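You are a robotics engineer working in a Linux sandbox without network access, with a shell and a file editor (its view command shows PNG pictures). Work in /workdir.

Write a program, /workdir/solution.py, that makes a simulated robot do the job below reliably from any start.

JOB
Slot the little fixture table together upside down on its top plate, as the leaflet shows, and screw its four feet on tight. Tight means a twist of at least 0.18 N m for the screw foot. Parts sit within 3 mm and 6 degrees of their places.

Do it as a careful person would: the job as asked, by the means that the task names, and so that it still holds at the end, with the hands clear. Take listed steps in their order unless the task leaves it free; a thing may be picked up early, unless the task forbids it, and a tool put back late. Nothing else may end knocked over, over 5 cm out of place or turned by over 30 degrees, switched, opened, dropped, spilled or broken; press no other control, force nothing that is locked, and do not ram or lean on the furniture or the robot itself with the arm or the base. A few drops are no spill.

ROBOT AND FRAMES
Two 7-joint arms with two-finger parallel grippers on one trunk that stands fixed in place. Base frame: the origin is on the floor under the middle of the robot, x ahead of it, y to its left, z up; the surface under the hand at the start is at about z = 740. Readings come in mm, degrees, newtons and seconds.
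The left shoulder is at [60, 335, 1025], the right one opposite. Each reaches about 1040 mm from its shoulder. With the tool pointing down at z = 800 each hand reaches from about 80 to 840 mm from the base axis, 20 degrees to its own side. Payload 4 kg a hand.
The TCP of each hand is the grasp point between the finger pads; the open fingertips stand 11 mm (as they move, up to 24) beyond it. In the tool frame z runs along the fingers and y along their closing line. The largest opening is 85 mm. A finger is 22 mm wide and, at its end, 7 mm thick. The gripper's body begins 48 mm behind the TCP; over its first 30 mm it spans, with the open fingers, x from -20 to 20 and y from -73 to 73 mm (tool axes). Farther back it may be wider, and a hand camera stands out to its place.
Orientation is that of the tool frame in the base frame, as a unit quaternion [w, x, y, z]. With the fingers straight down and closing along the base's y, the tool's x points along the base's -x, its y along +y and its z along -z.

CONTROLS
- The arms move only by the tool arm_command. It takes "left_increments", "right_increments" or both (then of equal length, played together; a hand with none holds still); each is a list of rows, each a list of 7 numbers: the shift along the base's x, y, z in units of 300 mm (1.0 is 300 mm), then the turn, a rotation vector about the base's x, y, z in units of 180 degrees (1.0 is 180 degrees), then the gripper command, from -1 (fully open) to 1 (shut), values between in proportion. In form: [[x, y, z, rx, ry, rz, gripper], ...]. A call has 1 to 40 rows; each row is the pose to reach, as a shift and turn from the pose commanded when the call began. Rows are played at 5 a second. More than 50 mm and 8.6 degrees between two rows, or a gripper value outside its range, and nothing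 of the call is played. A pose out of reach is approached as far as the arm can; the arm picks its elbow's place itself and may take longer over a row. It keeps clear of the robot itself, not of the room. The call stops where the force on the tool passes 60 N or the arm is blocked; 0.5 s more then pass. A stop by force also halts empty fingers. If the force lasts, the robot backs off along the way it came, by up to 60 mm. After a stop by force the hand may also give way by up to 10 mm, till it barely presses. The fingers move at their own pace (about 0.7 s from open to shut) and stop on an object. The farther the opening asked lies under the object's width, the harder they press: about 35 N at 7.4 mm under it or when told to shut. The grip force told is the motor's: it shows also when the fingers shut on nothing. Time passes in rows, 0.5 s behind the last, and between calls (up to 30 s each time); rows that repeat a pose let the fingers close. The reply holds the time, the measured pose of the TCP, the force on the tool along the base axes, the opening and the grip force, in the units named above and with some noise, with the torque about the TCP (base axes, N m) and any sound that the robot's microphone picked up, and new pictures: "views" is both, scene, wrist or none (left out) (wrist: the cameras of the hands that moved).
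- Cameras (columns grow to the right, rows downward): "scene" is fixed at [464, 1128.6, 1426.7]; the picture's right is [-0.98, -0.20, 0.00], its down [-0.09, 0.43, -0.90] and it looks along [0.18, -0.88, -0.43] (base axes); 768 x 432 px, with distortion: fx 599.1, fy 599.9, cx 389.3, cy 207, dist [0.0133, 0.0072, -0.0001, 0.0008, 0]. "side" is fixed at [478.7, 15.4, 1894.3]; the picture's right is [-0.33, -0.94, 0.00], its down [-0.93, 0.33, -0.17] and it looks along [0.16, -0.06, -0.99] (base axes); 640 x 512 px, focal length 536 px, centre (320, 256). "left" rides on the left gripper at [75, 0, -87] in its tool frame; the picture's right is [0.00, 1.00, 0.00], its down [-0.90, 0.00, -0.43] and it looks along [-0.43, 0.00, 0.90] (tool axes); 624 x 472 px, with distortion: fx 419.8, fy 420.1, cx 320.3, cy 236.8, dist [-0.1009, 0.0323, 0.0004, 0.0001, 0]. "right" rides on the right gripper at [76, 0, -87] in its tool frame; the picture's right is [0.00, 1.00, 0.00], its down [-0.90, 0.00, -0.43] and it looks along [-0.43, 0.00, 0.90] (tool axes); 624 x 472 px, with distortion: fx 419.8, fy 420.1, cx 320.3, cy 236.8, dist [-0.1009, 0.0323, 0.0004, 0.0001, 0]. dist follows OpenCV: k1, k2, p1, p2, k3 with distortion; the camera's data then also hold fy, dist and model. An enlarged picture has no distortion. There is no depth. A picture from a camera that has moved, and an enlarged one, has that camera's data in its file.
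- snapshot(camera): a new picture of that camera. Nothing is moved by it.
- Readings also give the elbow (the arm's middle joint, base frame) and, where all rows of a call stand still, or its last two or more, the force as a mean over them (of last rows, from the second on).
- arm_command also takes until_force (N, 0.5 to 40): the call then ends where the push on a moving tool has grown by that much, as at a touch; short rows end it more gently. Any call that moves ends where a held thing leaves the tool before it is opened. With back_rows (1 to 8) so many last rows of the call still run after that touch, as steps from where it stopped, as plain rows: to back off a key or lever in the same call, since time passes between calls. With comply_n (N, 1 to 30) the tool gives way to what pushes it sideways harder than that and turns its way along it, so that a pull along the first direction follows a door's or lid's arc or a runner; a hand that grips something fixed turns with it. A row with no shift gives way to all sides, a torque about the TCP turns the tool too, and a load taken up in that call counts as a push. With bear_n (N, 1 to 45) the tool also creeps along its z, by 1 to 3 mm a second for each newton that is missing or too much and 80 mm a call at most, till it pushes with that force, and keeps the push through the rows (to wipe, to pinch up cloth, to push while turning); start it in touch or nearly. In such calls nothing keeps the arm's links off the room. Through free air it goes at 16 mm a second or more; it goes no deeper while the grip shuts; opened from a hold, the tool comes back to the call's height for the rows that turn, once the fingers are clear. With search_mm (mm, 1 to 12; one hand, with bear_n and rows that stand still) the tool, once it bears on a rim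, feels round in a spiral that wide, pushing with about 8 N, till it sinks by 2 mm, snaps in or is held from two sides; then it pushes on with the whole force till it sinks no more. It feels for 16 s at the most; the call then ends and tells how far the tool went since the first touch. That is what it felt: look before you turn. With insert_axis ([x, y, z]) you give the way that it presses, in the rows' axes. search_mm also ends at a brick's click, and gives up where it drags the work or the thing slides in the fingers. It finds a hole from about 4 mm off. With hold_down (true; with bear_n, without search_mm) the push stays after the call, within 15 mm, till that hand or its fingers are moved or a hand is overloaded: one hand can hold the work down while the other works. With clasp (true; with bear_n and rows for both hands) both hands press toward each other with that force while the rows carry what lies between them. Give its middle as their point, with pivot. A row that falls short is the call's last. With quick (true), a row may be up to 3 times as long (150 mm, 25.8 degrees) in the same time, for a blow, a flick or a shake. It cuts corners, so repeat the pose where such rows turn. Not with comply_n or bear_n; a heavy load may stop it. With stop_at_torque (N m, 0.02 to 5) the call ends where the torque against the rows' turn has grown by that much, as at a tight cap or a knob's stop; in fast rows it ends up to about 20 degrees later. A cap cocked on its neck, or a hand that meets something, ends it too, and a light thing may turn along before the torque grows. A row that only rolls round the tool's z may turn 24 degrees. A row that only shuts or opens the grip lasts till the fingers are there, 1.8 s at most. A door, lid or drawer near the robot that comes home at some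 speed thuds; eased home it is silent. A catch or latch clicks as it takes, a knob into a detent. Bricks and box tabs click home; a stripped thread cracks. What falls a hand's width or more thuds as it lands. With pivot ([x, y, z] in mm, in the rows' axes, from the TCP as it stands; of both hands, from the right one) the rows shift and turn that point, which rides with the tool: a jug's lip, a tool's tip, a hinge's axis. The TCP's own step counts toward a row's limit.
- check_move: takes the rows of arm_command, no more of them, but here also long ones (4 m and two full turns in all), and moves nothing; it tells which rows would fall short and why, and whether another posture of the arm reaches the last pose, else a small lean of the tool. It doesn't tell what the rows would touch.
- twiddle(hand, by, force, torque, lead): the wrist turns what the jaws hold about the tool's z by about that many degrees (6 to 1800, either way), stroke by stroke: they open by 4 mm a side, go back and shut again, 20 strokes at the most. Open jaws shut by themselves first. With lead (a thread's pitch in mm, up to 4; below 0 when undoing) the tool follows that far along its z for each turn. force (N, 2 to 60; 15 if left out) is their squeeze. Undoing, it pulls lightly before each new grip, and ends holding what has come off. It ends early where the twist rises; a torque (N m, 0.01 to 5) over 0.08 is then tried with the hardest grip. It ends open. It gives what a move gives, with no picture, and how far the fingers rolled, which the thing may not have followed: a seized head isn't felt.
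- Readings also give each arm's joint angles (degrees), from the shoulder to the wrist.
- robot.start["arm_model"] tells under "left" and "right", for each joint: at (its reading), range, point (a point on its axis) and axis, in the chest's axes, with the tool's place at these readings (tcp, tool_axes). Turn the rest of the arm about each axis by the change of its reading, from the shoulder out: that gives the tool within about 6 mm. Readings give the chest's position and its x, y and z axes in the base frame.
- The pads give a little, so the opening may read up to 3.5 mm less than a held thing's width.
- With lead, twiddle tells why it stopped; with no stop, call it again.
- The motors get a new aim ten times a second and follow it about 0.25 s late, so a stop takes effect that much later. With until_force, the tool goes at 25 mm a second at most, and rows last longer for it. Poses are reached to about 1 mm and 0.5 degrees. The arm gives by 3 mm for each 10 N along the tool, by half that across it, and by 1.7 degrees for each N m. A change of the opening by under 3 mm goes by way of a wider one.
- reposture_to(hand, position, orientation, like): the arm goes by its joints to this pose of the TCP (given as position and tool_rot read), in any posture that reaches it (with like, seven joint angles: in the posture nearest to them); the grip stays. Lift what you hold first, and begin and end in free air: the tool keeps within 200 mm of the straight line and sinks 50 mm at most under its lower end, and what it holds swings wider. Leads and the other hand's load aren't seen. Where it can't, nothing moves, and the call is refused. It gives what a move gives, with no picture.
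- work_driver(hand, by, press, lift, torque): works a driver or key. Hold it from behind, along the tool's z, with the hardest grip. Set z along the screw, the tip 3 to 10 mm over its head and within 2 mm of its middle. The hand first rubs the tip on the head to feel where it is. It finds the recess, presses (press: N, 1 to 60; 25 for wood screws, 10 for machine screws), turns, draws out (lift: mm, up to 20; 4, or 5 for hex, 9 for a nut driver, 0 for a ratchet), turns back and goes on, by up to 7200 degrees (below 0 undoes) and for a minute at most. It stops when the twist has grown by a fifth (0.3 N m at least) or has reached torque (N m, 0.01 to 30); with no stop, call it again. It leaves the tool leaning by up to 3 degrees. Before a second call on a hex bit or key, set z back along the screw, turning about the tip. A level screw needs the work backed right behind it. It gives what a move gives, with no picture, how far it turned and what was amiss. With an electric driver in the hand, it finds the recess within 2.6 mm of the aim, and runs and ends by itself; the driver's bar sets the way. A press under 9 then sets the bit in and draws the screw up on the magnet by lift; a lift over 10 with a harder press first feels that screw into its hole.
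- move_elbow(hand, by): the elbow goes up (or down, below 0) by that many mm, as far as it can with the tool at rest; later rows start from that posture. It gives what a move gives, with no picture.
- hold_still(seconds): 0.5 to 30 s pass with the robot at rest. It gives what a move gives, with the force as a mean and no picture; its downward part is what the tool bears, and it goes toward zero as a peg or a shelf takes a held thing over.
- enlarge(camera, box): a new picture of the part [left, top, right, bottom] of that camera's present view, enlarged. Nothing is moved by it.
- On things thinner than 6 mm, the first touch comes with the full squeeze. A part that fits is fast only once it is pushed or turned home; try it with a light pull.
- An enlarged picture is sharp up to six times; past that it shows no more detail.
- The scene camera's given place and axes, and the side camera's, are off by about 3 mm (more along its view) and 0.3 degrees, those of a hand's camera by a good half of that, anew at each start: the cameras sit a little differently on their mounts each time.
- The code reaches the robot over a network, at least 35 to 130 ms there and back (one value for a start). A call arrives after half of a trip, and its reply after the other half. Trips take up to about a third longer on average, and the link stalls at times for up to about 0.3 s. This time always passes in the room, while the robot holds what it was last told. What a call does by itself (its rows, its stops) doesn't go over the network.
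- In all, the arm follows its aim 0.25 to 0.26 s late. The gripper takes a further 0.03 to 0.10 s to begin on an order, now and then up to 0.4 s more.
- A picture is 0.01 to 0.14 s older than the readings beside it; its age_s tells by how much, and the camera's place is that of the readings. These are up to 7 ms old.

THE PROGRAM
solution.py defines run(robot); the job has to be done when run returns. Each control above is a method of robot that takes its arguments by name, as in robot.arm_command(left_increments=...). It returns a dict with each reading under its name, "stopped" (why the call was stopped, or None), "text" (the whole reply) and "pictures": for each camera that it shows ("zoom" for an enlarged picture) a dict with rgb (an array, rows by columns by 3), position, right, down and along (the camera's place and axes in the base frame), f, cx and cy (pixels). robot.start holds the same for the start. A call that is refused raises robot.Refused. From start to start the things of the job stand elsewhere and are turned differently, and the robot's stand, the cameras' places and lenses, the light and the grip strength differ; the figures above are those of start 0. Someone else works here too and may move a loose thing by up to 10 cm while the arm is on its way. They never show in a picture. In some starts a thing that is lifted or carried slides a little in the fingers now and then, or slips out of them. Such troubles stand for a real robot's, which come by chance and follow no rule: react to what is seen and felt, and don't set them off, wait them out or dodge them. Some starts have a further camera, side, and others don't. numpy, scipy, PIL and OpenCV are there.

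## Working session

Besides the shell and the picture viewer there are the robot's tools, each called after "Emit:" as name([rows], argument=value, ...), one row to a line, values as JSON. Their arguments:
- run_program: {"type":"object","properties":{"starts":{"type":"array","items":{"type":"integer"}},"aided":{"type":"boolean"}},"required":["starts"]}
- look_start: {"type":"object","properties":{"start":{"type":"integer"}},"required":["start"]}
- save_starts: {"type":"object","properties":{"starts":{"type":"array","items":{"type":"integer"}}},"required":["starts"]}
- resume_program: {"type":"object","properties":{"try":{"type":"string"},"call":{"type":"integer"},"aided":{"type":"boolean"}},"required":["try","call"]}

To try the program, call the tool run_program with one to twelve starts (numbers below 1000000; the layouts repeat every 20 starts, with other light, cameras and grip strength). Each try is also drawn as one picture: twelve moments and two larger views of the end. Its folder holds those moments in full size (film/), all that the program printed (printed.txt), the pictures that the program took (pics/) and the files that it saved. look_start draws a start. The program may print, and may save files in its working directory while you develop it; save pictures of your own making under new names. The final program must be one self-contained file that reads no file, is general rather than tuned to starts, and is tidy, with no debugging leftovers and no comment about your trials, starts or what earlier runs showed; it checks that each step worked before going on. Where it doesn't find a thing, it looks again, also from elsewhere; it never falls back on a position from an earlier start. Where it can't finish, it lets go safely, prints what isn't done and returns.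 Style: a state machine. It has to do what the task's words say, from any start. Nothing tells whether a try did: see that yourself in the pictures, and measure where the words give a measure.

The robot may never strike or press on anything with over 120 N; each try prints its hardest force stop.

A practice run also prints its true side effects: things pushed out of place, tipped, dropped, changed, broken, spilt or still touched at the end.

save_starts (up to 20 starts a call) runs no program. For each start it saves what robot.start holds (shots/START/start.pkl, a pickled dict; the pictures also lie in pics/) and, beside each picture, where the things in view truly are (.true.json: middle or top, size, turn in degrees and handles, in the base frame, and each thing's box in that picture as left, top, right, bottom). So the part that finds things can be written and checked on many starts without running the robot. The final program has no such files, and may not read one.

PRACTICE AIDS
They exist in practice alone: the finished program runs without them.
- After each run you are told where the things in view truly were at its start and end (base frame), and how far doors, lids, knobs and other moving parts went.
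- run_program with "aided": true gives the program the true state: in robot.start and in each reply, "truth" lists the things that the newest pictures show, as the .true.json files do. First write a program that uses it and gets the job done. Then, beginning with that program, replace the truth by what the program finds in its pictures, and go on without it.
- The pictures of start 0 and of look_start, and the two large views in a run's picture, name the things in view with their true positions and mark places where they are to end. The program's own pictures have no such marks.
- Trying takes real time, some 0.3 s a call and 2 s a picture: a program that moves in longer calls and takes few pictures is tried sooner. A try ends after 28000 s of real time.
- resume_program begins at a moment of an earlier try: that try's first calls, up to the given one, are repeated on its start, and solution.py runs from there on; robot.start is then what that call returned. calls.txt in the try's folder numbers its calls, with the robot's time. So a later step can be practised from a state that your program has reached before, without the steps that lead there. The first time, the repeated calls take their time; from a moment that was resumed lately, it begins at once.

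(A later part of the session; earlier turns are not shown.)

View /workdir/v/a.png

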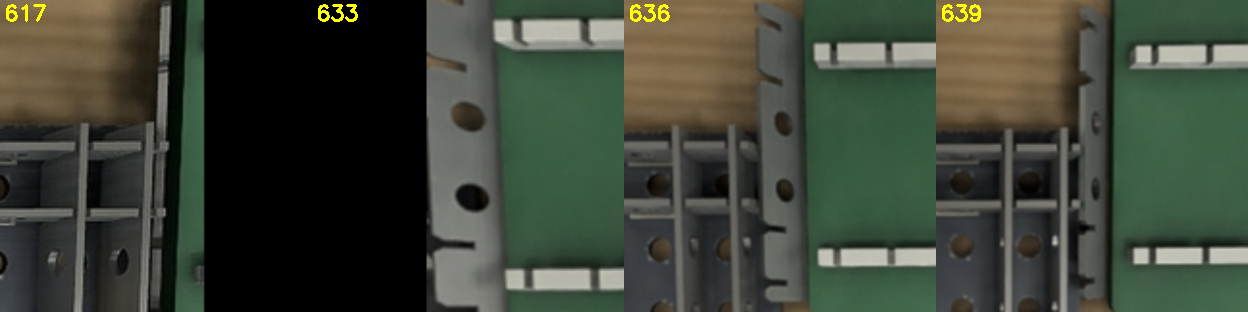

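```bash
cd /workdir && R=110 tools/crop 27 34 595 -205 780 756 806; f(){ grep -n "DROP\|Setback\|PLAN drag\|SEARCH\|WARN" runs/027_start$1/log.txt | sed 's/| next.*//' | cut -c1-130 | uniq -f1 | sed -n "$2p"; }; f 9 3,40; echo; f 46 3,42
```

```text
112:  SEARCH stub leg [595.5 520.1 754.8 y21 t90>112] 0.72>0.72*1.00 [893.4 345.2 754.8 y65 t90>-1] 0.64>0.69*1.00 
251:Setback: the long rib slipped out of the left hand.
313:  SEARCH stub leg [892.7 344.4 754.8 y-162 t90>-1] 0.70>0.74*1.00 [595.5 520.0 754.8 y126 t90>112] 0.71>0.72*1.00 
354:  SEARCH stub leg [893.1 345.0 754.8 y129 t90>-1] 0.65>0.71*1.00 [595.7 519.7 754.8 y-113 t90>112] 0.70>0.70*1.00 
475:  DROP long rib [626.4 151.8 827.5 y-41]
479:Setback: test drop.
544:  SEARCH long rib [614.7 149.3 770.2 y148 t86>59] 0.89>0.89*1.00 
545:  SEARCH stub leg [893.0 344.8 754.8 y-157 t90>-1] 0.79>0.79*1.00 [595.2 520.1 754.8 y170 t90>112] 0.72>0.72*1.00 
587:  SEARCH long rib [614.7 149.3 770.2 y148 t86>59] 0.88>0.88*1.00 
588:  SEARCH stub leg [893.1 345.1 754.8 y142 t90>-1] 0.64>0.73*1.00 [595.6 519.6 754.8 y137 t90>112] 0.68>0.68*1.00 
717:  DROP cross rib [632.4 -318.6 868.2 y-0]
721:Setback: test drop.
778:  SEARCH cross rib [633.5 -337.8 769.6 y-0 t91>-90] 0.90>0.90*1.00 
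779:  SEARCH stub leg [595.0 519.6 754.8 y8 t90>112] 0.74>0.74*1.00 
833:  SEARCH cross rib [633.2 -337.7 769.8 y-0 t91>-90] 0.89>0.89*1.00 
834:  SEARCH stub leg [893.0 343.9 754.8 y-43 t90>-1] 0.73>0.73*1.00 [595.3 519.4 754.8 y152 t90>112] 0.72>0.72*1.00 
864:  SEARCH cross rib [633.2 -337.7 769.8 y-0 t91>-90] 0.89>0.89*1.00 
865:  SEARCH stub leg [595.3 519.4 754.8 y152 t90>112] 0.72>0.72*1.00 [893.3 344.7 754.8 y70 t90>-1] 0.66>0.68*1.00 
1024:  WARN unwind right [ -12.  111.  -82.  109.   34.  -56. -165.]
1112:  DROP stub leg [583.9 343.7 857.4 y22]
1116:Setback: test drop.
1163:  SEARCH stub leg [662.7 361.4 766.8 y-35 t90>9] 0.74>0.74*1.00 [893.3 344.4 754.8 y-28 t90>-1] 0.70>0.72*1.00 [595.3 519.4 7
1204:  SEARCH stub leg [662.9 361.6 766.8 y-97 t90>10] 0.75>0.75*1.00 [893.3 345.0 754.8 y11 t90>-1] 0.63>0.72*1.00 [595.6 519.7 7
1369:Setback: the stub leg slipped out of the left hand.
1416:  SEARCH stub leg 
1461:Setback: no stub leg is to be seen.
1506:  SEARCH stub leg 
1549:Setback: no stub leg is to be seen.
1595:  SEARCH stub leg 
1640:Setback: no stub leg is to be seen.
1685:  SEARCH stub leg [575.8 32.9 766.6 y-132 t93>90] 0.67>0.76*0.68 
1705:  SEARCH stub leg 
1749:Setback: no stub leg is to be seen.
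1795:  SEARCH stub leg 
1840:Setback: no stub leg is to be seen.
1886:  SEARCH stub leg 
1931:Setback: no stub leg is to be seen.
1977:  SEARCH stub leg 

106:  SEARCH screw foot [667.8 -72.4 751.1 y61 t8>-116] 0.84>0.84*0.99 
161:Setback: the screw foot slipped out of the right hand.
221:  SEARCH screw foot [616.2 -73.7 749.0 y178 t180>-21] 0.83>0.83*1.00 
295:Setback: the screw foot slipped out of the right hand.
355:  SEARCH screw foot [771.7 -56.5 756.0 y26] 0.79>0.79*1.00 
539:  DROP long rib [712.2 307.7 869.3 y-13]
543:Setback: test drop.
604:  SEARCH long rib [698.0 250.0 746.6 y173 t101>83] 0.89>0.89*1.00 [655.5 89.2 765.2 y90] 0.81>0.81*0.96 [689.6 52.6 769.5 y90]
637:  SEARCH long rib [698.0 250.1 746.5 y173 t102>83] 0.88>0.88*1.00 [690.1 88.5 764.3 y90] 0.85>0.85*0.99 
661:  PLAN drag long rib [698.0 250.1 746.5 y173 t102>83] left [697.2 252.9 776.1 y-75 t165>-75] [ 76. -16.   0.]
732:  SEARCH long rib [775.2 234.0 745.9 y165 t101>75] 0.88>0.88*0.99 [655.5 89.4 766.3 y90] 0.78>0.78*1.00 [690.1 88.8 766.3 y90]
906:  DROP cross rib [608.3 -43.7 819.1 y0]
910:Setback: test drop.
980:  SEARCH long rib [690.0 89.7 767.1 y90 t1>-81] 0.78>0.78*0.94 [655.2 89.6 766.0 y90 t1>-43] 0.74>0.74*0.87 
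981:  SEARCH cross rib 
1044:  SEARCH long rib [655.2 89.4 764.8 y90 t1>-1] 0.77>0.77*0.79 
1045:  SEARCH cross rib 
1082:Setback: the long rib slipped out of the left hand.
1149:  SEARCH long rib [690.1 89.1 764.3 y90] 0.81>0.81*0.96 
1150:  SEARCH cross rib [607.8 -43.0 764.0 y-1] 0.77>0.77*0.96 
1259:  WARN unwind left [ 40.  64.  -4.  41.  19.  61. 132.]
1343:Setback: the stub leg slipped out of the left hand.
1395:  SEARCH stub leg [672.1 632.1 780.0 y16] 0.87>0.87*1.00 
1461:  DROP stub leg [589.4 515.8 857.2 y34]
1465:Setback: test drop.
1512:  SEARCH stub leg 
1611:Setback: the stub leg slipped out of the left hand.
1628:  WARN unwind right [ -19.  101.  -92.  118.  -21.  -48. -170.]
1665:  SEARCH stub leg [869.6 571.0 780.0 y26] 0.86>0.86*1.00 
1698:  SEARCH stub leg 
1747:Setback: no stub leg is to be seen.
1796:  SEARCH stub leg 
1841:Setback: no stub leg is to be seen.
1886:  SEARCH stub leg 
1931:Setback: no stub leg is to be seen.
1977:  SEARCH stub leg 
2022:Setback: no stub leg is to be seen.
2067:  SEARCH stub leg 
2112:Setback: no stub leg is to be seen.
2158:  SEARCH stub leg 
```

View /workdir/v/a.png

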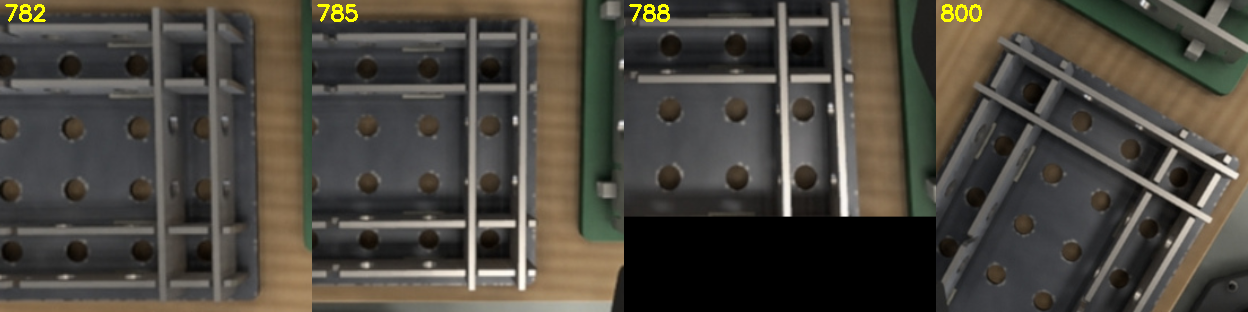

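```bash
cd /workdir && sed -n 1360,1372p runs/027_start9/log.txt | cut -c1-170; grep -n "SEARCH stub leg |" runs/027_start9/log.txt | head -3; R=90 tools/crop 27 9 853 338 762 1100 1210; grep -h -A5 "^  table" runs/027_start{34,46,9,13,19,27}/log.txt | grep "seated [0-3] False" | cut -c1-100 | head -20
```

```text
   #1188 l picture
  part stub leg True 0.76 0.76 [ 0.1  0.3 -0.   0.  -0.  -0.4]
   #1189 l t1737 until_=9 n=13 [898.5 345.3 778.7] F [0 0 0] Tz 0.02 w 48.2 J [  4  74  25  32 -30  52  12] s-22
   #1190 l t1738 n=2 [898.5 345.3 778.8] F [0 0 1] Tz 0.01 w 30.2 J [  4  74  25  32 -30  52  13] s-23
   #1191 l t1740 n=5 [897.  344.9 822.8] F [ 0  0 -2] Tz 0.0 w 30.2 J [  4  72  26  30 -29  56  12] s-22
STATE deliver #1191 seat 12 t1740 real3649 cpu1240 mem637
  PLAN stub leg [893.4 345.3 754.8 y10 t90>-1] left grasp [-22.9 0.0 5.2 y180 t65>-0] c3.3 rest [668.0 324.0 766.8 y-75 t90>-75]
STATE set_down #1191 seat 12 t1740 real3649 cpu1240 mem637
   #1193 l t1743 n=7 [759.6 327.8 850.7] F [1 0 0] Tz -0.01 w 0.0 J [ -3  54   9  61 -29  56  68] s-5 stopped in row 7 (left hand): the held thing left the tool
Setback: the stub leg slipped out of the left hand.
STATE recover #1193 seat 12 t1743 real3651 cpu1240 mem637
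   #1194 l t1744 n=2 [759.7 327.8 851. ] F [0 0 1] Tz 0.02 w 17.7 J [ -3  54   9  61 -29  56  68] s-5
STATE survey #1194 seat 12 t1744 real3651 cpu1240 mem637
1416:  SEARCH stub leg | next (576 -64 0.72>0.72*0.67) (638 104 0.63>0.70*0.60) (578 45 0.67>0.71*0.59)
1449:  SEARCH stub leg | next (577 50 0.61>0.68*0.55) (579 -45 0.61>0.70*0.50)
1506:  SEARCH stub leg | next (575 16 0.66>0.67*0.66) (576 -63 0.73>0.73*0.57) (635 111 0.54>0.67*0.62)
  seated 0 False 0.86 [ 0.3 -0.1  2.6  0.1  0.2  0. ]
  seated 1 False 0.88 [ 0.6 -0.2  3.8 -0.1  0.2  0. ]
  seated 0 False 0.75 [-0.2  0.1  2.9  0.2 -0.  -0.1]
  seated 1 False 0.80 [-0.2  0.   2.4 -0.1  0.3 -0. ]
  seated 0 False 0.83 [-0.4 -0.   4.1 -0.2 -0.   0.1]
  seated 1 False 0.76 [ 0.1  0.   4.5 -0.6  0.1  0. ]
  seated 0 False 0.82 [-0.7  0.2  2.4 -0.1 -0.1  0.1]
  seated 1 False 0.79 [-0.4  0.4  2.9  0.1 -0.1  0. ]
  seated 0 False 0.77 [-0.5  0.   3.8  0.9 -0.  -0. ]
  seated 1 False 0.74 [-0.2  0.1  2.6  0.1 -0.  -0.1]
  seated 1 False 0.86 [ 0.1 -0.1  3.9  0.1  0.1  0. ]
  seated 0 False 0.40 [ 0.1  0.  -1.3  0.3  0.   0. ]
  seated 0 False 0.80 [-0.4 -0.1  2.6  0.5  0.1  0. ]
  seated 1 False 0.75 [-0.1 -0.   2.9  0.4  0.2  0. ]
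  seated 3 False 0.89 [ 0.   0.1  2.9  0.1  0.  -0. ]
```

View /workdir/v/a.png

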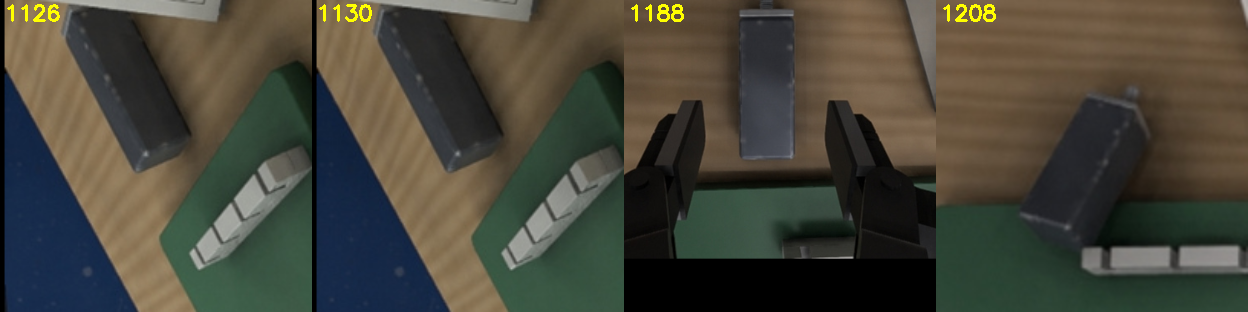

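```bash
cd /workdir; wc -l src/*.py exp/*.py; ls tools
```

```text
    86 src/00_head.py
   268 src/10_shapes.py
   117 src/15_hand.py
   237 src/20_vision.py
   263 src/30_arm.py
   385 src/40_bench.py
   213 src/50_plan.py
   141 src/55_moves.py
   553 src/60_job.py
    47 exp/arm0.py
    52 exp/ba.py
    22 exp/ba2.py
    13 exp/cand.py
   125 exp/common.py
    18 exp/cover.py
   118 exp/dbg.py
    28 exp/drops.py
    18 exp/e1.py
    23 exp/e2.py
    18 exp/e3.py
    24 exp/e4.py
    31 exp/e5.py
    12 exp/e6.py
    52 exp/e7.py
    28 exp/e8.py
     9 exp/e9.py
    21 exp/elb.py
    91 exp/mock.py
    17 exp/pnp.py
    28 exp/scn1.py
    17 exp/stress.py
    21 exp/t1.py
  3096 total
at
b.sh
cam.py
col
cover
crop
dragview.py
dropview
e.py
h0.py
last
lib.py
mocks
mont.py
see
stock
sum
```

```bash
cd /workdir; cat src/00_head.py src/10_shapes.py
```

```text
"""Slot the fixture table together on its top plate and screw its four feet on.

Units are mm, degrees and newtons.  A pose is a 4 x 4 matrix in the robot's base frame.
"""
import itertools
from collections import Counter, namedtuple
from functools import cached_property, lru_cache

import cv2
import numpy as np
from scipy import ndimage
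from scipy.spatial.transform import Rotation

X, Y, Z = np.eye(3)
BENCH_HEIGHT = 740.0


# ---------------------------------------------------------------- poses

def shift(x=0.0, y=0.0, z=0.0):
    pose = np.eye(4)
    pose[:3, 3] = x, y, z
    return pose


def turn(axis, degrees=1.0):
    pose = np.eye(4)
    pose[:3, :3] = cv2.Rodrigues(np.radians(degrees) * np.asarray(axis, float))[0]
    return pose


def inverse(pose):
    return np.linalg.inv(pose)


def carry(pose, points):
    """Points of a pose's own frame in the frame outside; a stack of poses gives a stack."""
    points = np.asarray(points, float)
    origin = pose[..., :3, 3] if points.ndim == 1 else pose[..., None, :3, 3]
    return points @ np.swapaxes(pose[..., :3, :3], -1, -2) + origin


def nudged(pose, step):
    """The pose shifted by step[:3] and turned about its origin by the vector step[3:]."""
    moved = turn(step[3:6]) @ pose
    moved[:3, 3] = pose[:3, 3] + step[:3]
    return moved


def raised(pose, height):
    return shift(z=height) @ pose


def step_between(start, end):
    rotation = Rotation.from_matrix(end[:3, :3] @ start[:3, :3].T)
    return np.r_[end[:3, 3] - start[:3, 3], rotation.as_rotvec(degrees=True)]


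def heading(pose):
    return np.degrees(np.arctan2(pose[1, 0], pose[0, 0]))


def unit(vector):
    return vector / np.maximum(np.linalg.norm(vector, axis=-1, keepdims=True), 1e-12)


def length(vector):
    return np.linalg.norm(vector, axis=-1)


def angle_between(a, b):
    return np.degrees(np.arccos(np.clip(np.sum(unit(a) * unit(b), axis=-1), -1, 1)))


def swing_between(start, end):
    """The rotation vector of the least turn from one direction to another."""
    return unit(np.cross(start, end)) * angle_between(start, end)


def wrapped(degrees, period=360.0):
    return (degrees + period / 2) % period - period / 2


def in_batches(function, poses, size=4000):
    return np.concatenate([function(poses[first:first + size]) for first in range(0, len(poses), size)] or [[]])

# ---------------------------------------------------------------- shapes

def rectangle(half_x, half_y, x=0.0, y=0.0):
    return np.array([[-1, -1], [1, -1], [1, 1], [-1, 1]]) * [half_x, half_y] + [x, y]


def circle(radius, x=0.0, y=0.0, sides=24):
    angles = np.arange(sides) * 2 * np.pi / sides
    return np.c_[np.cos(angles), np.sin(angles)] * radius / np.cos(np.pi / sides) + [x, y]


def rounded(half_x, half_y, radius):
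    angles = np.radians(np.add.outer((180, 270, 0, 90), (0, 30, 60, 90)))
    middles = rectangle(half_x - radius, half_y - radius)[:, None]
    return (middles + radius * np.stack([np.cos(angles), np.sin(angles)], axis=-1)).reshape(-1, 2)


def rim(outline, z, facing=1, spacing=5.0):
    """Edge samples round a level face, which lies to the left of its outline.

    A sample is a point, the edge's direction and the normals of the two faces that meet there.
    """
    samples = []
    corners = np.c_[outline, np.full(len(outline), z)]
    for start, end in zip(corners, np.roll(corners, -1, axis=0)):
        count = max(1, round(length(end - start) / spacing))
        along = unit(end - start)
        for share in (np.arange(count) + 0.5) / count:
            samples.append([start + share * (end - start), along, np.cross(along, Z), facing * Z])
    return np.array(samples)


def uprights(outline, low, high, spacing=5.0):
    """Edge samples along z through the corners of an outline."""
    walls = unit(np.cross(np.c_[np.roll(outline, -1, axis=0) - outline, np.zeros(len(outline))], Z))
    count = max(1, round((high - low) / spacing))
    return np.array([[[*corner, low + (high - low) * (k + 0.5) / count], Z, before, after]
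                     for corner, before, after in zip(outline, np.roll(walls, 1, axis=0), walls)
                     for k in range(count)])


def prism(outline, low, high, spacing=5.0):
    """Edge samples of an outline drawn out along z."""
    return np.concatenate([rim(outline, high, 1, spacing), rim(outline, low, -1, spacing),
                           uprights(outline, low, high, spacing)])


def rib_edges(outline, holes):
    """Edge samples of a rib that stands on its edge, from its outline in x and z."""
    edges = [prism(np.array(outline, float), -2, 2, 4.0)]
    edges += [rim(circle(8, x, sides=16)[::-1], 2 * side, side)[:, [0, 1, 3, 3]]
              for x in holes for side in (1, -1)]
    return [np.concatenate(edges) @ turn(X, 90)[:3, :3].T]


def notched_side(half_length, notches):
    """A rib's notched side, as its lower side from left to right."""
    notch = np.array([[-4.8, -18], [-2.3, -14], [-2.3, 0.3], [2.3, 0.3], [2.3, -14], [4.8, -18]])
    return np.vstack([[-half_length, -14], [2.5 - half_length, -18],
                      *[notch + [x, 0] for x in notches],
                      [half_length - 2.5, -18], [half_length, -14]])


def block(half_x, half_y, low, high, x=0.0, y=0.0, rounding=0.0):
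    """A box, as its middle, its half sizes and the radius of its upright edges."""
    return [x, y, (low + high) / 2, half_x, half_y, (high - low) / 2, rounding]


def peg(radius, low, high, x=0.0, y=0.0):
    return block(radius, radius, low, high, x, y, radius)


def skin_of(blocks, spacing):
    """Points that cover the surface of the blocks."""
    skin = []
    for box in np.asarray(blocks, float):
        half, rounding = box[3:6], box[6]
        ticks = [np.linspace(-h, h, int(np.ceil(2 * h / spacing)) + 1) for h in half]
        points = np.stack(np.meshgrid(*ticks), axis=-1).reshape(-1, 3)
        points = points[np.any(np.abs(points) > half - 1e-6, axis=1)]
        core = np.clip(points[:, :2], rounding - half[:2], half[:2] - rounding)
        out = points[:, :2] - core
        points[:, :2] = core + unit(out) * np.minimum(length(out), rounding)[:, None]
        skin.append(points + box[:3])
    return np.concatenate(skin)


def rests(base, period, step, tilts=()):
    """One way of lying: for each heading, the turns of the tilts that it may take on uneven ground."""
    return [np.array([turn(Z, yaw) @ turn(Y, tilt) @ base for tilt in (0, *tilts, *np.negative(tilts))])
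            for yaw in np.arange(0, period, step)]


class Shape:
    """A kind of rigid thing.

    Edge samples are for the cameras and blocks for keeping clear of it.  The points of its spine
    show one of its colours from all sides.
    """

    def __init__(self, name, edges, blocks, colours=(), spine=((0, 0, 0),), ways_to_lie=()):
        self.name = name
        self.edges = np.concatenate(edges) if edges else np.zeros((0, 4, 3))
        bend = angle_between(self.edges[:, 2], self.edges[:, 3])
        self.smooth = (bend > 1) & (bend < 35)
        self.blocks = np.array(blocks, float)
        self.low = (self.blocks[:, :3] - self.blocks[:, 3:6]).min(axis=0)
        self.high = (self.blocks[:, :3] + self.blocks[:, 3:6]).max(axis=0)
        self.colours = colours
        self.spine = np.array(spine, float)
        self.ways_to_lie = ways_to_lie

    @lru_cache(maxsize=32)
    def skin(self, spacing=8.0):
        return skin_of(self.blocks, spacing)

    def core(self, spacing, inset):
        """The skin's points, drawn in from the shape's bounds by the inset."""
        return np.clip(self.skin(spacing), np.minimum(self.low + inset, 0), np.maximum(self.high - inset, 0))

    def corners(self, margin=0.0):
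        return np.array(list(itertools.product(*zip(self.low - margin, self.high + margin))))

    def facing(self, eyes, chosen=slice(None)):
        """Which edge samples show from these places, given in the shape's own frame."""
        edges = self.edges[chosen]
        first, second = (eyes @ edges[:, k].T > np.sum(edges[:, 0] * edges[:, k], axis=1)
                         for k in (2, 3))
        return np.where(self.smooth[chosen], first ^ second, first | second)


class Thing:
    """A shape at a pose; a doubtful one wants a closer look."""

    def __init__(self, shape, pose, doubtful=False):
        self.shape = shape
        self.pose = pose
        self.doubtful = doubtful

    @property
    def middle(self):
        return self.pose[:3, 3]

    def distance(self, points, limit=30.0):
        """How far the points lie from the thing (below 0 inside it), up to the limit."""
        local = carry(inverse(self.pose), points)
        result = np.full(local.shape[:-1], float(limit))
        near = np.all((local > self.shape.low - limit) & (local < self.shape.high + limit), axis=-1)
        if near.any():
            boxes = self.shape.blocks
            out = np.abs(local[near][:, None] - boxes[:, :3]) - boxes[:, 3:6]
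            flat = out[..., :2] + boxes[:, 6:]
            side = length(np.maximum(flat, 0)) + np.minimum(flat.max(axis=-1), 0) - boxes[:, 6]
            gaps = (np.hypot(np.maximum(side, 0), np.maximum(out[..., 2], 0))
                    + np.minimum(np.maximum(side, out[..., 2]), 0))
            result[near] = np.minimum(gaps.min(axis=1), limit)
        return result

    def hides(self, eye, points):
        """Whether the thing stands between the eye and each point."""
        back = inverse(self.pose)
        eye = carry(back, eye)
        rays = carry(back, points) - eye
        rays[np.abs(rays) < 1e-9] = 1e-9
        boxes = self.shape.blocks
        half = boxes[:, 3:6] - 0.1 - boxes[:, 6:] * [0.3, 0.3, 0]
        first = (boxes[:, :3] - half - eye) / rays[:, None]
        second = (boxes[:, :3] + half - eye) / rays[:, None]
        enter = np.minimum(first, second).max(axis=-1)
        leave = np.maximum(first, second).min(axis=-1)
        return np.any((enter < leave) & (leave > 0) & (enter < 1 - 0.5 / length(rays)[:, None]), axis=1)


HIDDEN, WOOD, GREEN, RED, BLACK, GREY, WHITE, CREAM = range(8)
STEEL = (BLACK, GREY, WHITE)
UPRIGHT = np.eye(4)
SLIGHT_TILTS = (2, 4, 7, 10, 14, 19)
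STEEP_TILTS = (5, 10, 17, 25, 34, 44)
LONG_RIB_X = (82.5, 47.5, -47.5, -82.5)
CROSS_RIB_Y = (-132.5, -97.5, 0.0, 97.5, 132.5)
CORNERS = ((65, -115), (65, 115), (-65, -115), (-65, 115))
SLOTS = list(itertools.product(LONG_RIB_X, (-65.4, 65.4)))
HOLES = list(itertools.product((-64.5, -21.5, 21.5, 64.5), (-115, -69, -23, 23, 69, 115)))
TAB = np.array([[-12, -18], [-12, -21.7], [-10.2, -23.5], [10.2, -23.5], [12, -21.7], [12, -18]])
RIB_RESTS = [way for roll in (0, 50, -50, 90, -90) for way in rests(turn(X, roll), 180, 2, SLIGHT_TILTS)]

PLATE = Shape(
    "top plate",
    [rim(rectangle(100, 150), 0, spacing=12)[:, [0, 1, 3, 3]]]
    + [rim(rectangle(4.3, 15.6, *at), 0, spacing=3) for at in SLOTS]
    + [rim(rectangle(2.2, 12.5, *at)[::-1], 0, spacing=4) for at in SLOTS]
    + [rim(circle(8, *at, sides=12)[::-1], 0) for at in HOLES],
    [block(100, 150, -6, 0)], (BLACK, GREY))
LONG_RIB = Shape(
    "long rib",
    rib_edges([[-144, -18], *TAB - [65, 0], *TAB + [65, 0], [144, -18],
               *-notched_side(144, CROSS_RIB_Y)], (-69, -23, 23, 69)),
    [block(144, 2, -18, -0.3), block(12, 2, -23.5, -18, -65), block(12, 2, -23.5, -18, 65)]
    + [block(half, 2, -0.3, 18, side * x) for side in (-1, 1)
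       for x, half in ((48.75, 46.45), (115, 15.2), (139.4, 4.6))],
    STEEL, [(x, 0, z) for x in (-120, -85, -46, 46, 85, 120) for z in (-10, 10)], RIB_RESTS)
CROSS_RIB = Shape(
    "cross rib",
    rib_edges([*notched_side(94, LONG_RIB_X[::-1]), [94, 18], [-94, 18]], (-21.5, 21.5)),
    [block(94, 2, 0.3, 18), block(45.2, 2, -18, 0.3)]
    + [block(half, 2, -18, 0.3, side * x) for side in (-1, 1) for x, half in ((65, 15.2), (89.4, 4.6))],
    STEEL, [(x, 0, z) for x in (-70, -38, 0, 38, 70) for z in (-10, 10)], RIB_RESTS)
LEG = Shape(
    "stub leg",
    [uprights(rounded(14.7, 14.7, 2), -39, 39), prism(circle(3.5, sides=12), 40, 58, 3.0)]
    + [rim(rectangle(14.2, 14.2), 40 * side, side) for side in (1, -1)],
    [block(14.8, 14.8, -40, 40, rounding=2.5), peg(4, 40, 58)],
    STEEL, [(side, side, z) for side in (-7, 7) for z in (-30, 0, 30)],
    rests(UPRIGHT, 90, 11.25) + rests(turn(Y, 90), 360, 7.5, STEEP_TILTS)
    + rests(turn(Y, 90) @ turn(Z, 45), 360, 7.5, STEEP_TILTS)
    + [way for lean in (15, 30, 45, 60) for way in rests(turn(Y, lean), 360, 15)])
BAR = Shape(
    "tie bar",
    [prism(rounded(78, 12, 5), -3, 3)]
    + [rim(circle(4.5, x, sides=16)[::-1], 3 * side, side)[:, [0, 1, 3, 3]]
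       for x in (-65, 65) for side in (1, -1)],
    [block(78, 12, -3, 3, rounding=5)],
    (RED,), [(x, 0, 0) for x in (-54, -27, 0, 27, 54)],
    rests(UPRIGHT, 180, 3, SLIGHT_TILTS + (26, 34)) + rests(turn(X, 90), 180, 3, SLIGHT_TILTS))
FOOT = Shape(
    "screw foot",
    [prism(circle(9, sides=12), -10, -6), prism(circle(16.2), -6, 6, 2.0), rim(circle(14.7), 9)],
    [peg(9, -10, -6), peg(17, -6, 6), peg(15, 6, 9)],
    (BLACK,), [(x, y, 0) for x, y in circle(12, sides=6)],
    [way for pitch in (0, 180, 90, -90) for way in rests(turn(Y, pitch), 180, 30, (12, 26, 42))])
LONG_RACK = Shape(
    "long rib rack",
    [rim(rectangle(150, 115), 0, spacing=10)[:, [0, 1, 3, 3]]],
    [block(150, 115, -12, 0)] + [block(5, 64, 0, 20, x, -42.5) for x in (-117, 117)], (GREEN,))
CROSS_RACK = Shape(
    "cross rib rack",
    [rim(rectangle(160, 128), 0, spacing=10)[:, [0, 1, 3, 3]]],
    [block(160, 128, -12, 0)] + [block(5, 82, 0, 18, x, 36) for x in (-120, 10)]
    + [peg(3, 0, 13, x, -100) for x in (-100, -30, 40, 110)]
    + [block(17, 4, 0, 7, x, y) for x in (83, 137) for y in (-9, 81)], (GREEN,))
LEAFLET = Shape(
    "leaflet",
    [rim(rectangle(148.5, 210, 148.5), 0, spacing=8)],
    [block(148.5, 210, -40, 0, 148.5)], (WHITE, CREAM),
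    [(x, y, 0) for x in (7, 40) for y in (-203, -110, 110, 203)])
BENCH_TOP = Thing(Shape("bench", [], [block(450, 800, -60, 0, 800)]), shift(z=BENCH_HEIGHT))
LEAFLET_LEAN = shift(z=4) @ turn(Y, -60)
RACKED = {LONG_RACK: [(LONG_RIB, shift(0, y, 26)) for y in (-95, -60, -25, 10)],
          CROSS_RACK: [(CROSS_RIB, shift(-55, y, 22)) for y in (106, 71, 36, 1, -34)]
          + [(BAR, shift(x, 36, 10) @ turn(Z, 90)) for x in (83, 137)]}

Seat = namedtuple("Seat", "shape pose")
SEATS = ([Seat(LONG_RIB, shift(x, 0, 18) @ turn(Z, 90)) for x in LONG_RIB_X]
         + [Seat(CROSS_RIB, shift(0, y, 18)) for y in CROSS_RIB_Y]
         + [Seat(LEG, shift(x, y, 40)) for x, y in CORNERS]
         + [Seat(BAR, shift(0, y, 83)) for y in (-115, 115)]
         + [Seat(FOOT, shift(x, y, 96)) for x, y in CORNERS])


@lru_cache(maxsize=4)
def table_shape(filled):
    """The plate together with the parts in these seats."""
    edges, blocks = [PLATE.edges], [PLATE.blocks]
    for shape, pose in (SEATS[number] for number in filled):
        edges.append(shape.edges @ pose[:3, :3].T + np.outer([1, 0, 0, 0], pose[:3, 3]))
        boxes = shape.blocks
        blocks.append(np.c_[carry(pose, boxes[:, :3]), boxes[:, 3:6] @ np.abs(pose[:3, :3].T), boxes[:, 6]])
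    return Shape("table", edges, np.concatenate(blocks), STEEL)
```

```bash
cd /workdir; cat src/20_vision.py
```

```text
# ---------------------------------------------------------------- pictures

FLAT = np.diag([10.0, 10.0, 0.01, 0.001, 0.001, 10.0])
FREE = np.diag([10.0, 10.0, 10.0, 10.0, 10.0, 10.0])
WOOD_RGB = np.array([170, 135, 98], np.float32)
TONE_UNIT = 1e-4
DIRECTIONS = 8


class Picture:
    """An undistorted picture from a hand's camera, with the hands that may be in it."""

    def __init__(self, data, arm):
        self.rgb = data["rgb"]
        self.size = np.array(self.rgb.shape[1::-1])
        self.focal = data["f"]
        self.centre = np.array([data["cx"], data["cy"]]) - 0.5
        self.arm = arm
        self.tool = arm.pose
        self.hands = [Thing(Shape("hand", [], finger_blocks(arm.width) + HAND_BODY[:1]), arm.pose), arm.other.hand]
        smooth = cv2.GaussianBlur(self.rgb.astype(np.float32), (0, 0), 0.7)
        self.tones = (np.log(smooth + 20.0) / TONE_UNIT).astype(np.uint16)

    @property
    def pose(self):
        return self.tool @ self.arm.mount

    @property
    def eye(self):
        return self.pose[:3, 3]

    @cached_property
    def colours(self):
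        """The name of each pixel's colour, with the bench's wood as the white balance."""
        rgb = cv2.GaussianBlur(self.rgb.astype(np.float32), (0, 0), 1.0) * WOOD_RGB / self.arm.wood
        red, green, blue = np.moveaxis(np.log(rgb + 8.0), -1, 0)
        colours = np.select(
            [red - green > 0.5, (red - green < -0.14) & (blue - green < -0.07), rgb[..., 1] < 62,
             (red - blue > 0.36) & (rgb[..., 1] > 82), rgb[..., 1] < 150, red - blue > 0.07],
            [RED, GREEN, BLACK, WOOD, GREY, CREAM], WHITE).astype(np.uint8)
        for hand in self.hands:
            for box in hand.shape.blocks:
                corners = carry(hand.pose, Shape("block", [], [box]).corners())
                if ((corners - self.eye) @ self.pose[:3, 2]).min() > 10:
                    cv2.fillConvexPoly(colours, cv2.convexHull(self.project(corners).astype(np.int32)), HIDDEN)
        colours[[0, -1]] = colours[:, [0, -1]] = HIDDEN
        return colours

    def project(self, points):
        local = (points - self.eye) @ self.pose[:3, :3]
        return local[..., :2] / np.maximum(local[..., 2:], 1.0) * self.focal + self.centre

    def shows(self, points, things=()):
        """Whether each point lies in the picture, with no hand and none of the things before it."""
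        pixels = self.project(points)
        shown = np.all((pixels > 3) & (pixels < self.size - 4), axis=1)
        for thing in (*self.hands, *things):
            if shown.any():
                shown[shown] = ~thing.hides(self.eye, points[shown])
        return shown

    def pixels_at(self, points):
        pixels = np.clip(self.project(points) + 0.5, 0, self.size - 1).astype(np.int32)
        return pixels[..., 1], pixels[..., 0]

    def colour_at(self, points):
        return self.colours[self.pixels_at(points)]

    def brightness_at(self, points):
        return np.median(self.tones[self.pixels_at(points)]) * TONE_UNIT

    def edges_shown(self, thing, others):
        """The thing's edge samples that the picture should show, in the thing's own frame."""
        eye = carry(inverse(thing.pose), self.eye)
        edges = thing.shape.edges[thing.shape.facing(eye)]
        edges = edges[np.abs(np.sum(unit(edges[:, 0] - eye) * edges[:, 1], axis=1)) < 0.96]
        return edges[self.shows(carry(thing.pose, edges[:, 0]), [thing, *others])]

    def contrast_across(self, edges, pose, reach):
        """Contrast along a short line across each edge sample.

        Gives the offsets along the lines, how far a step of the pose takes each sample along its
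        line, and the contrasts.
        """
        points, along = carry(pose, edges[:, 0]), edges[:, 1] @ pose[:3, :3].T
        across = unit(np.cross(along, points - self.eye))
        pixel = max(np.median(length(points - self.eye)) / self.focal, reach / 16, 0.25)
        steps = int(np.ceil(max(reach / pixel, 1.5) * 2)) + 2
        offsets = np.arange(-steps, steps + 1) * pixel / 2
        lines = points[:, None] + offsets[:, None] * across[:, None]
        tones = sum(cv2.remap(self.tones, self.project(lines + k * along[:, None]).astype(np.float32), None,
                              cv2.INTER_LINEAR, borderMode=cv2.BORDER_REPLICATE) * (TONE_UNIT / 3)
                    for k in (-0.8, 0, 0.8))
        levers = np.c_[across, np.radians(np.cross(points - pose[:3, 3], across))]
        return offsets[2:-2], levers, length(tones[:, 4:] - tones[:, :-4])

    def nearest_edges(self, thing, others, reach):
        """For the thing's edge samples: (levers, offsets of the picture's edges, their strengths)."""
        edges = self.edges_shown(thing, others)
        if not len(edges):
            return np.zeros((0, 6)), np.zeros(0), np.zeros(0)
        offsets, levers, contrast = self.contrast_across(edges, thing.pose, reach)
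        before, here, after = contrast[:, :-2], contrast[:, 1:-1], contrast[:, 2:]
        strength = np.where((here >= before) & (here > after), here ** 2 / (here ** 2 + 0.1 ** 2), 0)
        best = np.argmax(strength * np.exp(-(offsets[1:-1] / offsets[-1]) ** 2), axis=1)
        before, here, after, strength = (values[np.arange(len(best)), best]
                                         for values in (before, here, after, strength))
        fine = np.clip((after - before) / np.maximum(4 * here - 2 * before - 2 * after, 1e-6), -0.5, 0.5)
        return levers, offsets[best + 1] + fine * (offsets[1] - offsets[0]), strength

    def edge_maps(self, distance):
        """How near each pixel lies to an edge of each direction, shrunk to a millimetre a pixel."""
        scale = min(1.0, distance / self.focal)
        tones = cv2.resize(self.tones * np.float32(TONE_UNIT), None, fx=scale, fy=scale,
                           interpolation=cv2.INTER_AREA)
        along_x, along_y = (cv2.Sobel(tones, cv2.CV_32F, *order) / 8 for order in ((1, 0), (0, 1)))
        doubled = np.sum((along_x + 1j * along_y) ** 2, axis=-1)
        doubled /= np.abs(doubled) + 0.045 ** 2
        maps = [np.maximum((-doubled * np.exp(-2j * np.pi * k / DIRECTIONS)).real, 0).astype(np.float32) ** 2
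                for k in range(DIRECTIONS)]
        return scale, np.stack([cv2.GaussianBlur(cv2.dilate(layer, np.ones((3, 3))), (0, 0), 1.2)
                                for layer in maps], axis=-1)


def colour_share(pictures, points, colours, axis=()):
    """In what share of their views the points show one of the colours; 0 where there is no view."""
    right = seen = 0
    for picture in pictures:
        found = picture.colour_at(points)
        right = right + np.isin(found, colours).sum(axis=axis)
        seen = seen + (found != HIDDEN).sum(axis=axis)
    return right / np.maximum(seen, 1)


def settle(rows, gaps, weights, amounts, reach):
    """Small amounts for which rows @ amounts meets the gaps, with no heed to those far out."""
    for scale in (1.0, 0.6, 0.4, 0.3, 0.3):
        trusted = rows.T * weights / (1 + ((gaps - rows @ amounts) / (scale * reach)) ** 2) ** 2
        amounts = np.linalg.solve(trusted @ rows + np.eye(len(amounts)), trusted @ gaps)
    return amounts


def fit(shape, pose, pictures, others=(), freedom=FREE, reaches=(3.0, 2.0, 1.2, 0.8)):
    """Draw the shape's edges onto those in the pictures.

    Each row of freedom is a step (shift, turn) that the pose may well be off by.  Gives the pose,
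    and the share of the edges that are found where that pose has them.
    """
    start, amounts, support = pose, np.zeros(len(freedom)), 0.0
    for reach in reaches:
        found = [picture.nearest_edges(Thing(shape, pose), others, reach) for picture in pictures]
        levers, offsets, weights = map(np.concatenate, zip(*found))
        if len(offsets) < 10:
            return pose, 0.0
        slack = np.repeat([0.6 + 0.6 * length(pose[:3, 3] - picture.eye) / picture.focal for picture in pictures],
                          [len(each[1]) for each in found])
        rows = levers @ freedom.T
        gaps = offsets + rows @ amounts
        amounts = settle(rows, gaps, weights, amounts, reach)
        pose = nudged(start, amounts @ freedom)
        support = np.mean(weights * (np.abs(gaps - rows @ amounts) < slack))
    return pose, support


def slide_onto(shape, pose, pictures, others, steps):
    """The pose after that one of the small steps which puts most contrast under the edges."""
    scores = np.zeros(len(steps))
    for picture in pictures:
        edges = picture.edges_shown(Thing(shape, pose), others)
        if len(edges):
            swing = np.radians(length(steps[:, 3:]).max()) * length(edges[:, 0]).max()
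            offsets, levers, contrast = picture.contrast_across(edges, pose, length(steps[:, :3]).max() + swing)
            index = (steps @ levers.T - offsets[0]) / (offsets[1] - offsets[0]) + 0.5
            index = np.clip(index, 0, len(offsets) - 1).astype(np.int32)
            scores += (contrast / (contrast + 0.2))[np.arange(len(edges)), index].sum(axis=1)
    return nudged(pose, steps[np.argmax(scores - 1e-3 * length(steps))])


def in_axes(pose, spans):
    """Six steps of these sizes along and about the pose's own axes."""
    return np.diag(spans) @ np.kron(np.eye(2), pose[:3, :3].T)


def grid_of_steps(spans, counts):
    """All sums of the steps in spans, each taken from minus to plus itself."""
    return np.array(list(itertools.product(*(np.linspace(-1, 1, count) for count in counts)))) @ spans


def flat_steps(span, turn_span):
    return grid_of_steps(np.diag([span, span, 0, 0, 0, turn_span])[[0, 1, 5]], (15, 15, 9))


def likeness(shape, poses, pictures, samples):
    """For each of many poses, how well so many of the shape's edge samples meet the pictures' edges."""
    chosen = np.random.default_rng(0).permutation(len(shape.edges))[:samples]
    edges = shape.edges[chosen]
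    ends = np.r_[edges[:, 0], edges[:, 0] + edges[:, 1]]
    ends = np.c_[ends, np.ones(len(ends))].astype(np.float32).T
    sums = np.zeros((len(poses), 2))

    def meet(batch):
        local = (inverse(picture.pose) @ batch)[:, :3].astype(np.float32)
        x, y, depth = np.moveaxis(local @ ends, 1, 0)
        pixels = (x + 1j * y) * (picture.focal / np.maximum(depth, 1)) + complex(*picture.centre + 0.5)
        at, ahead = np.split(pixels, 2, axis=1)
        layer = np.rint(np.angle(ahead - at) * (DIRECTIONS / np.pi)).astype(np.int32) % DIRECTIONS
        column, row = np.clip(at.real, 0, picture.size[0] - 1), np.clip(at.imag, 0, picture.size[1] - 1)
        shown = (shape.facing(-np.einsum("nij,ni->nj", local[..., :3], local[..., 3]), chosen)
                 & (picture.colours[row.astype(np.int32), column.astype(np.int32)] != HIDDEN))
        met = maps[np.minimum(row * scale, len(maps) - 1).astype(np.int32),
                   np.minimum(column * scale, maps.shape[1] - 1).astype(np.int32), layer]
        return np.c_[(met * shown).sum(axis=1), shown.sum(axis=1)]

    for picture in pictures:
        in_view = picture.colour_at(poses[:, :3, 3]) != HIDDEN
        if in_view.any():
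            scale, maps = picture.edge_maps(np.median(length(poses[in_view, :3, 3] - picture.eye)))
            sums[in_view] += in_batches(meet, poses[in_view])
    return sums[:, 0] / (sums[:, 1] + 0.2 * len(chosen))


def best_poses(shape, batches, pictures, count):
    """So many poses out of the batches, unlike each other, at which the shape best matches the pictures."""
    shares = ((poses, colour_share(pictures, carry(poses, shape.spine), shape.colours, -1)) for poses in batches)
    poses, share = map(np.concatenate, zip(*((poses[share > 0.6], share[share > 0.6]) for poses, share in shares)))
    for samples, keep in ((36, 8000), (240, 2000)):
        order = np.argsort(-likeness(shape, poses, pictures, samples) * share)[:keep]
        poses, share = poses[order], share[order]
    best = []
    while len(poses) and len(best) < count:
        best.append(poses[0].astype(float))
        poses = poses[(length(poses[:, :3, 3] - poses[0, :3, 3]) > 12)
                      | (angle_between(poses[:, :3, 2], poses[0, :3, 2]) > 50)]
    return best
```

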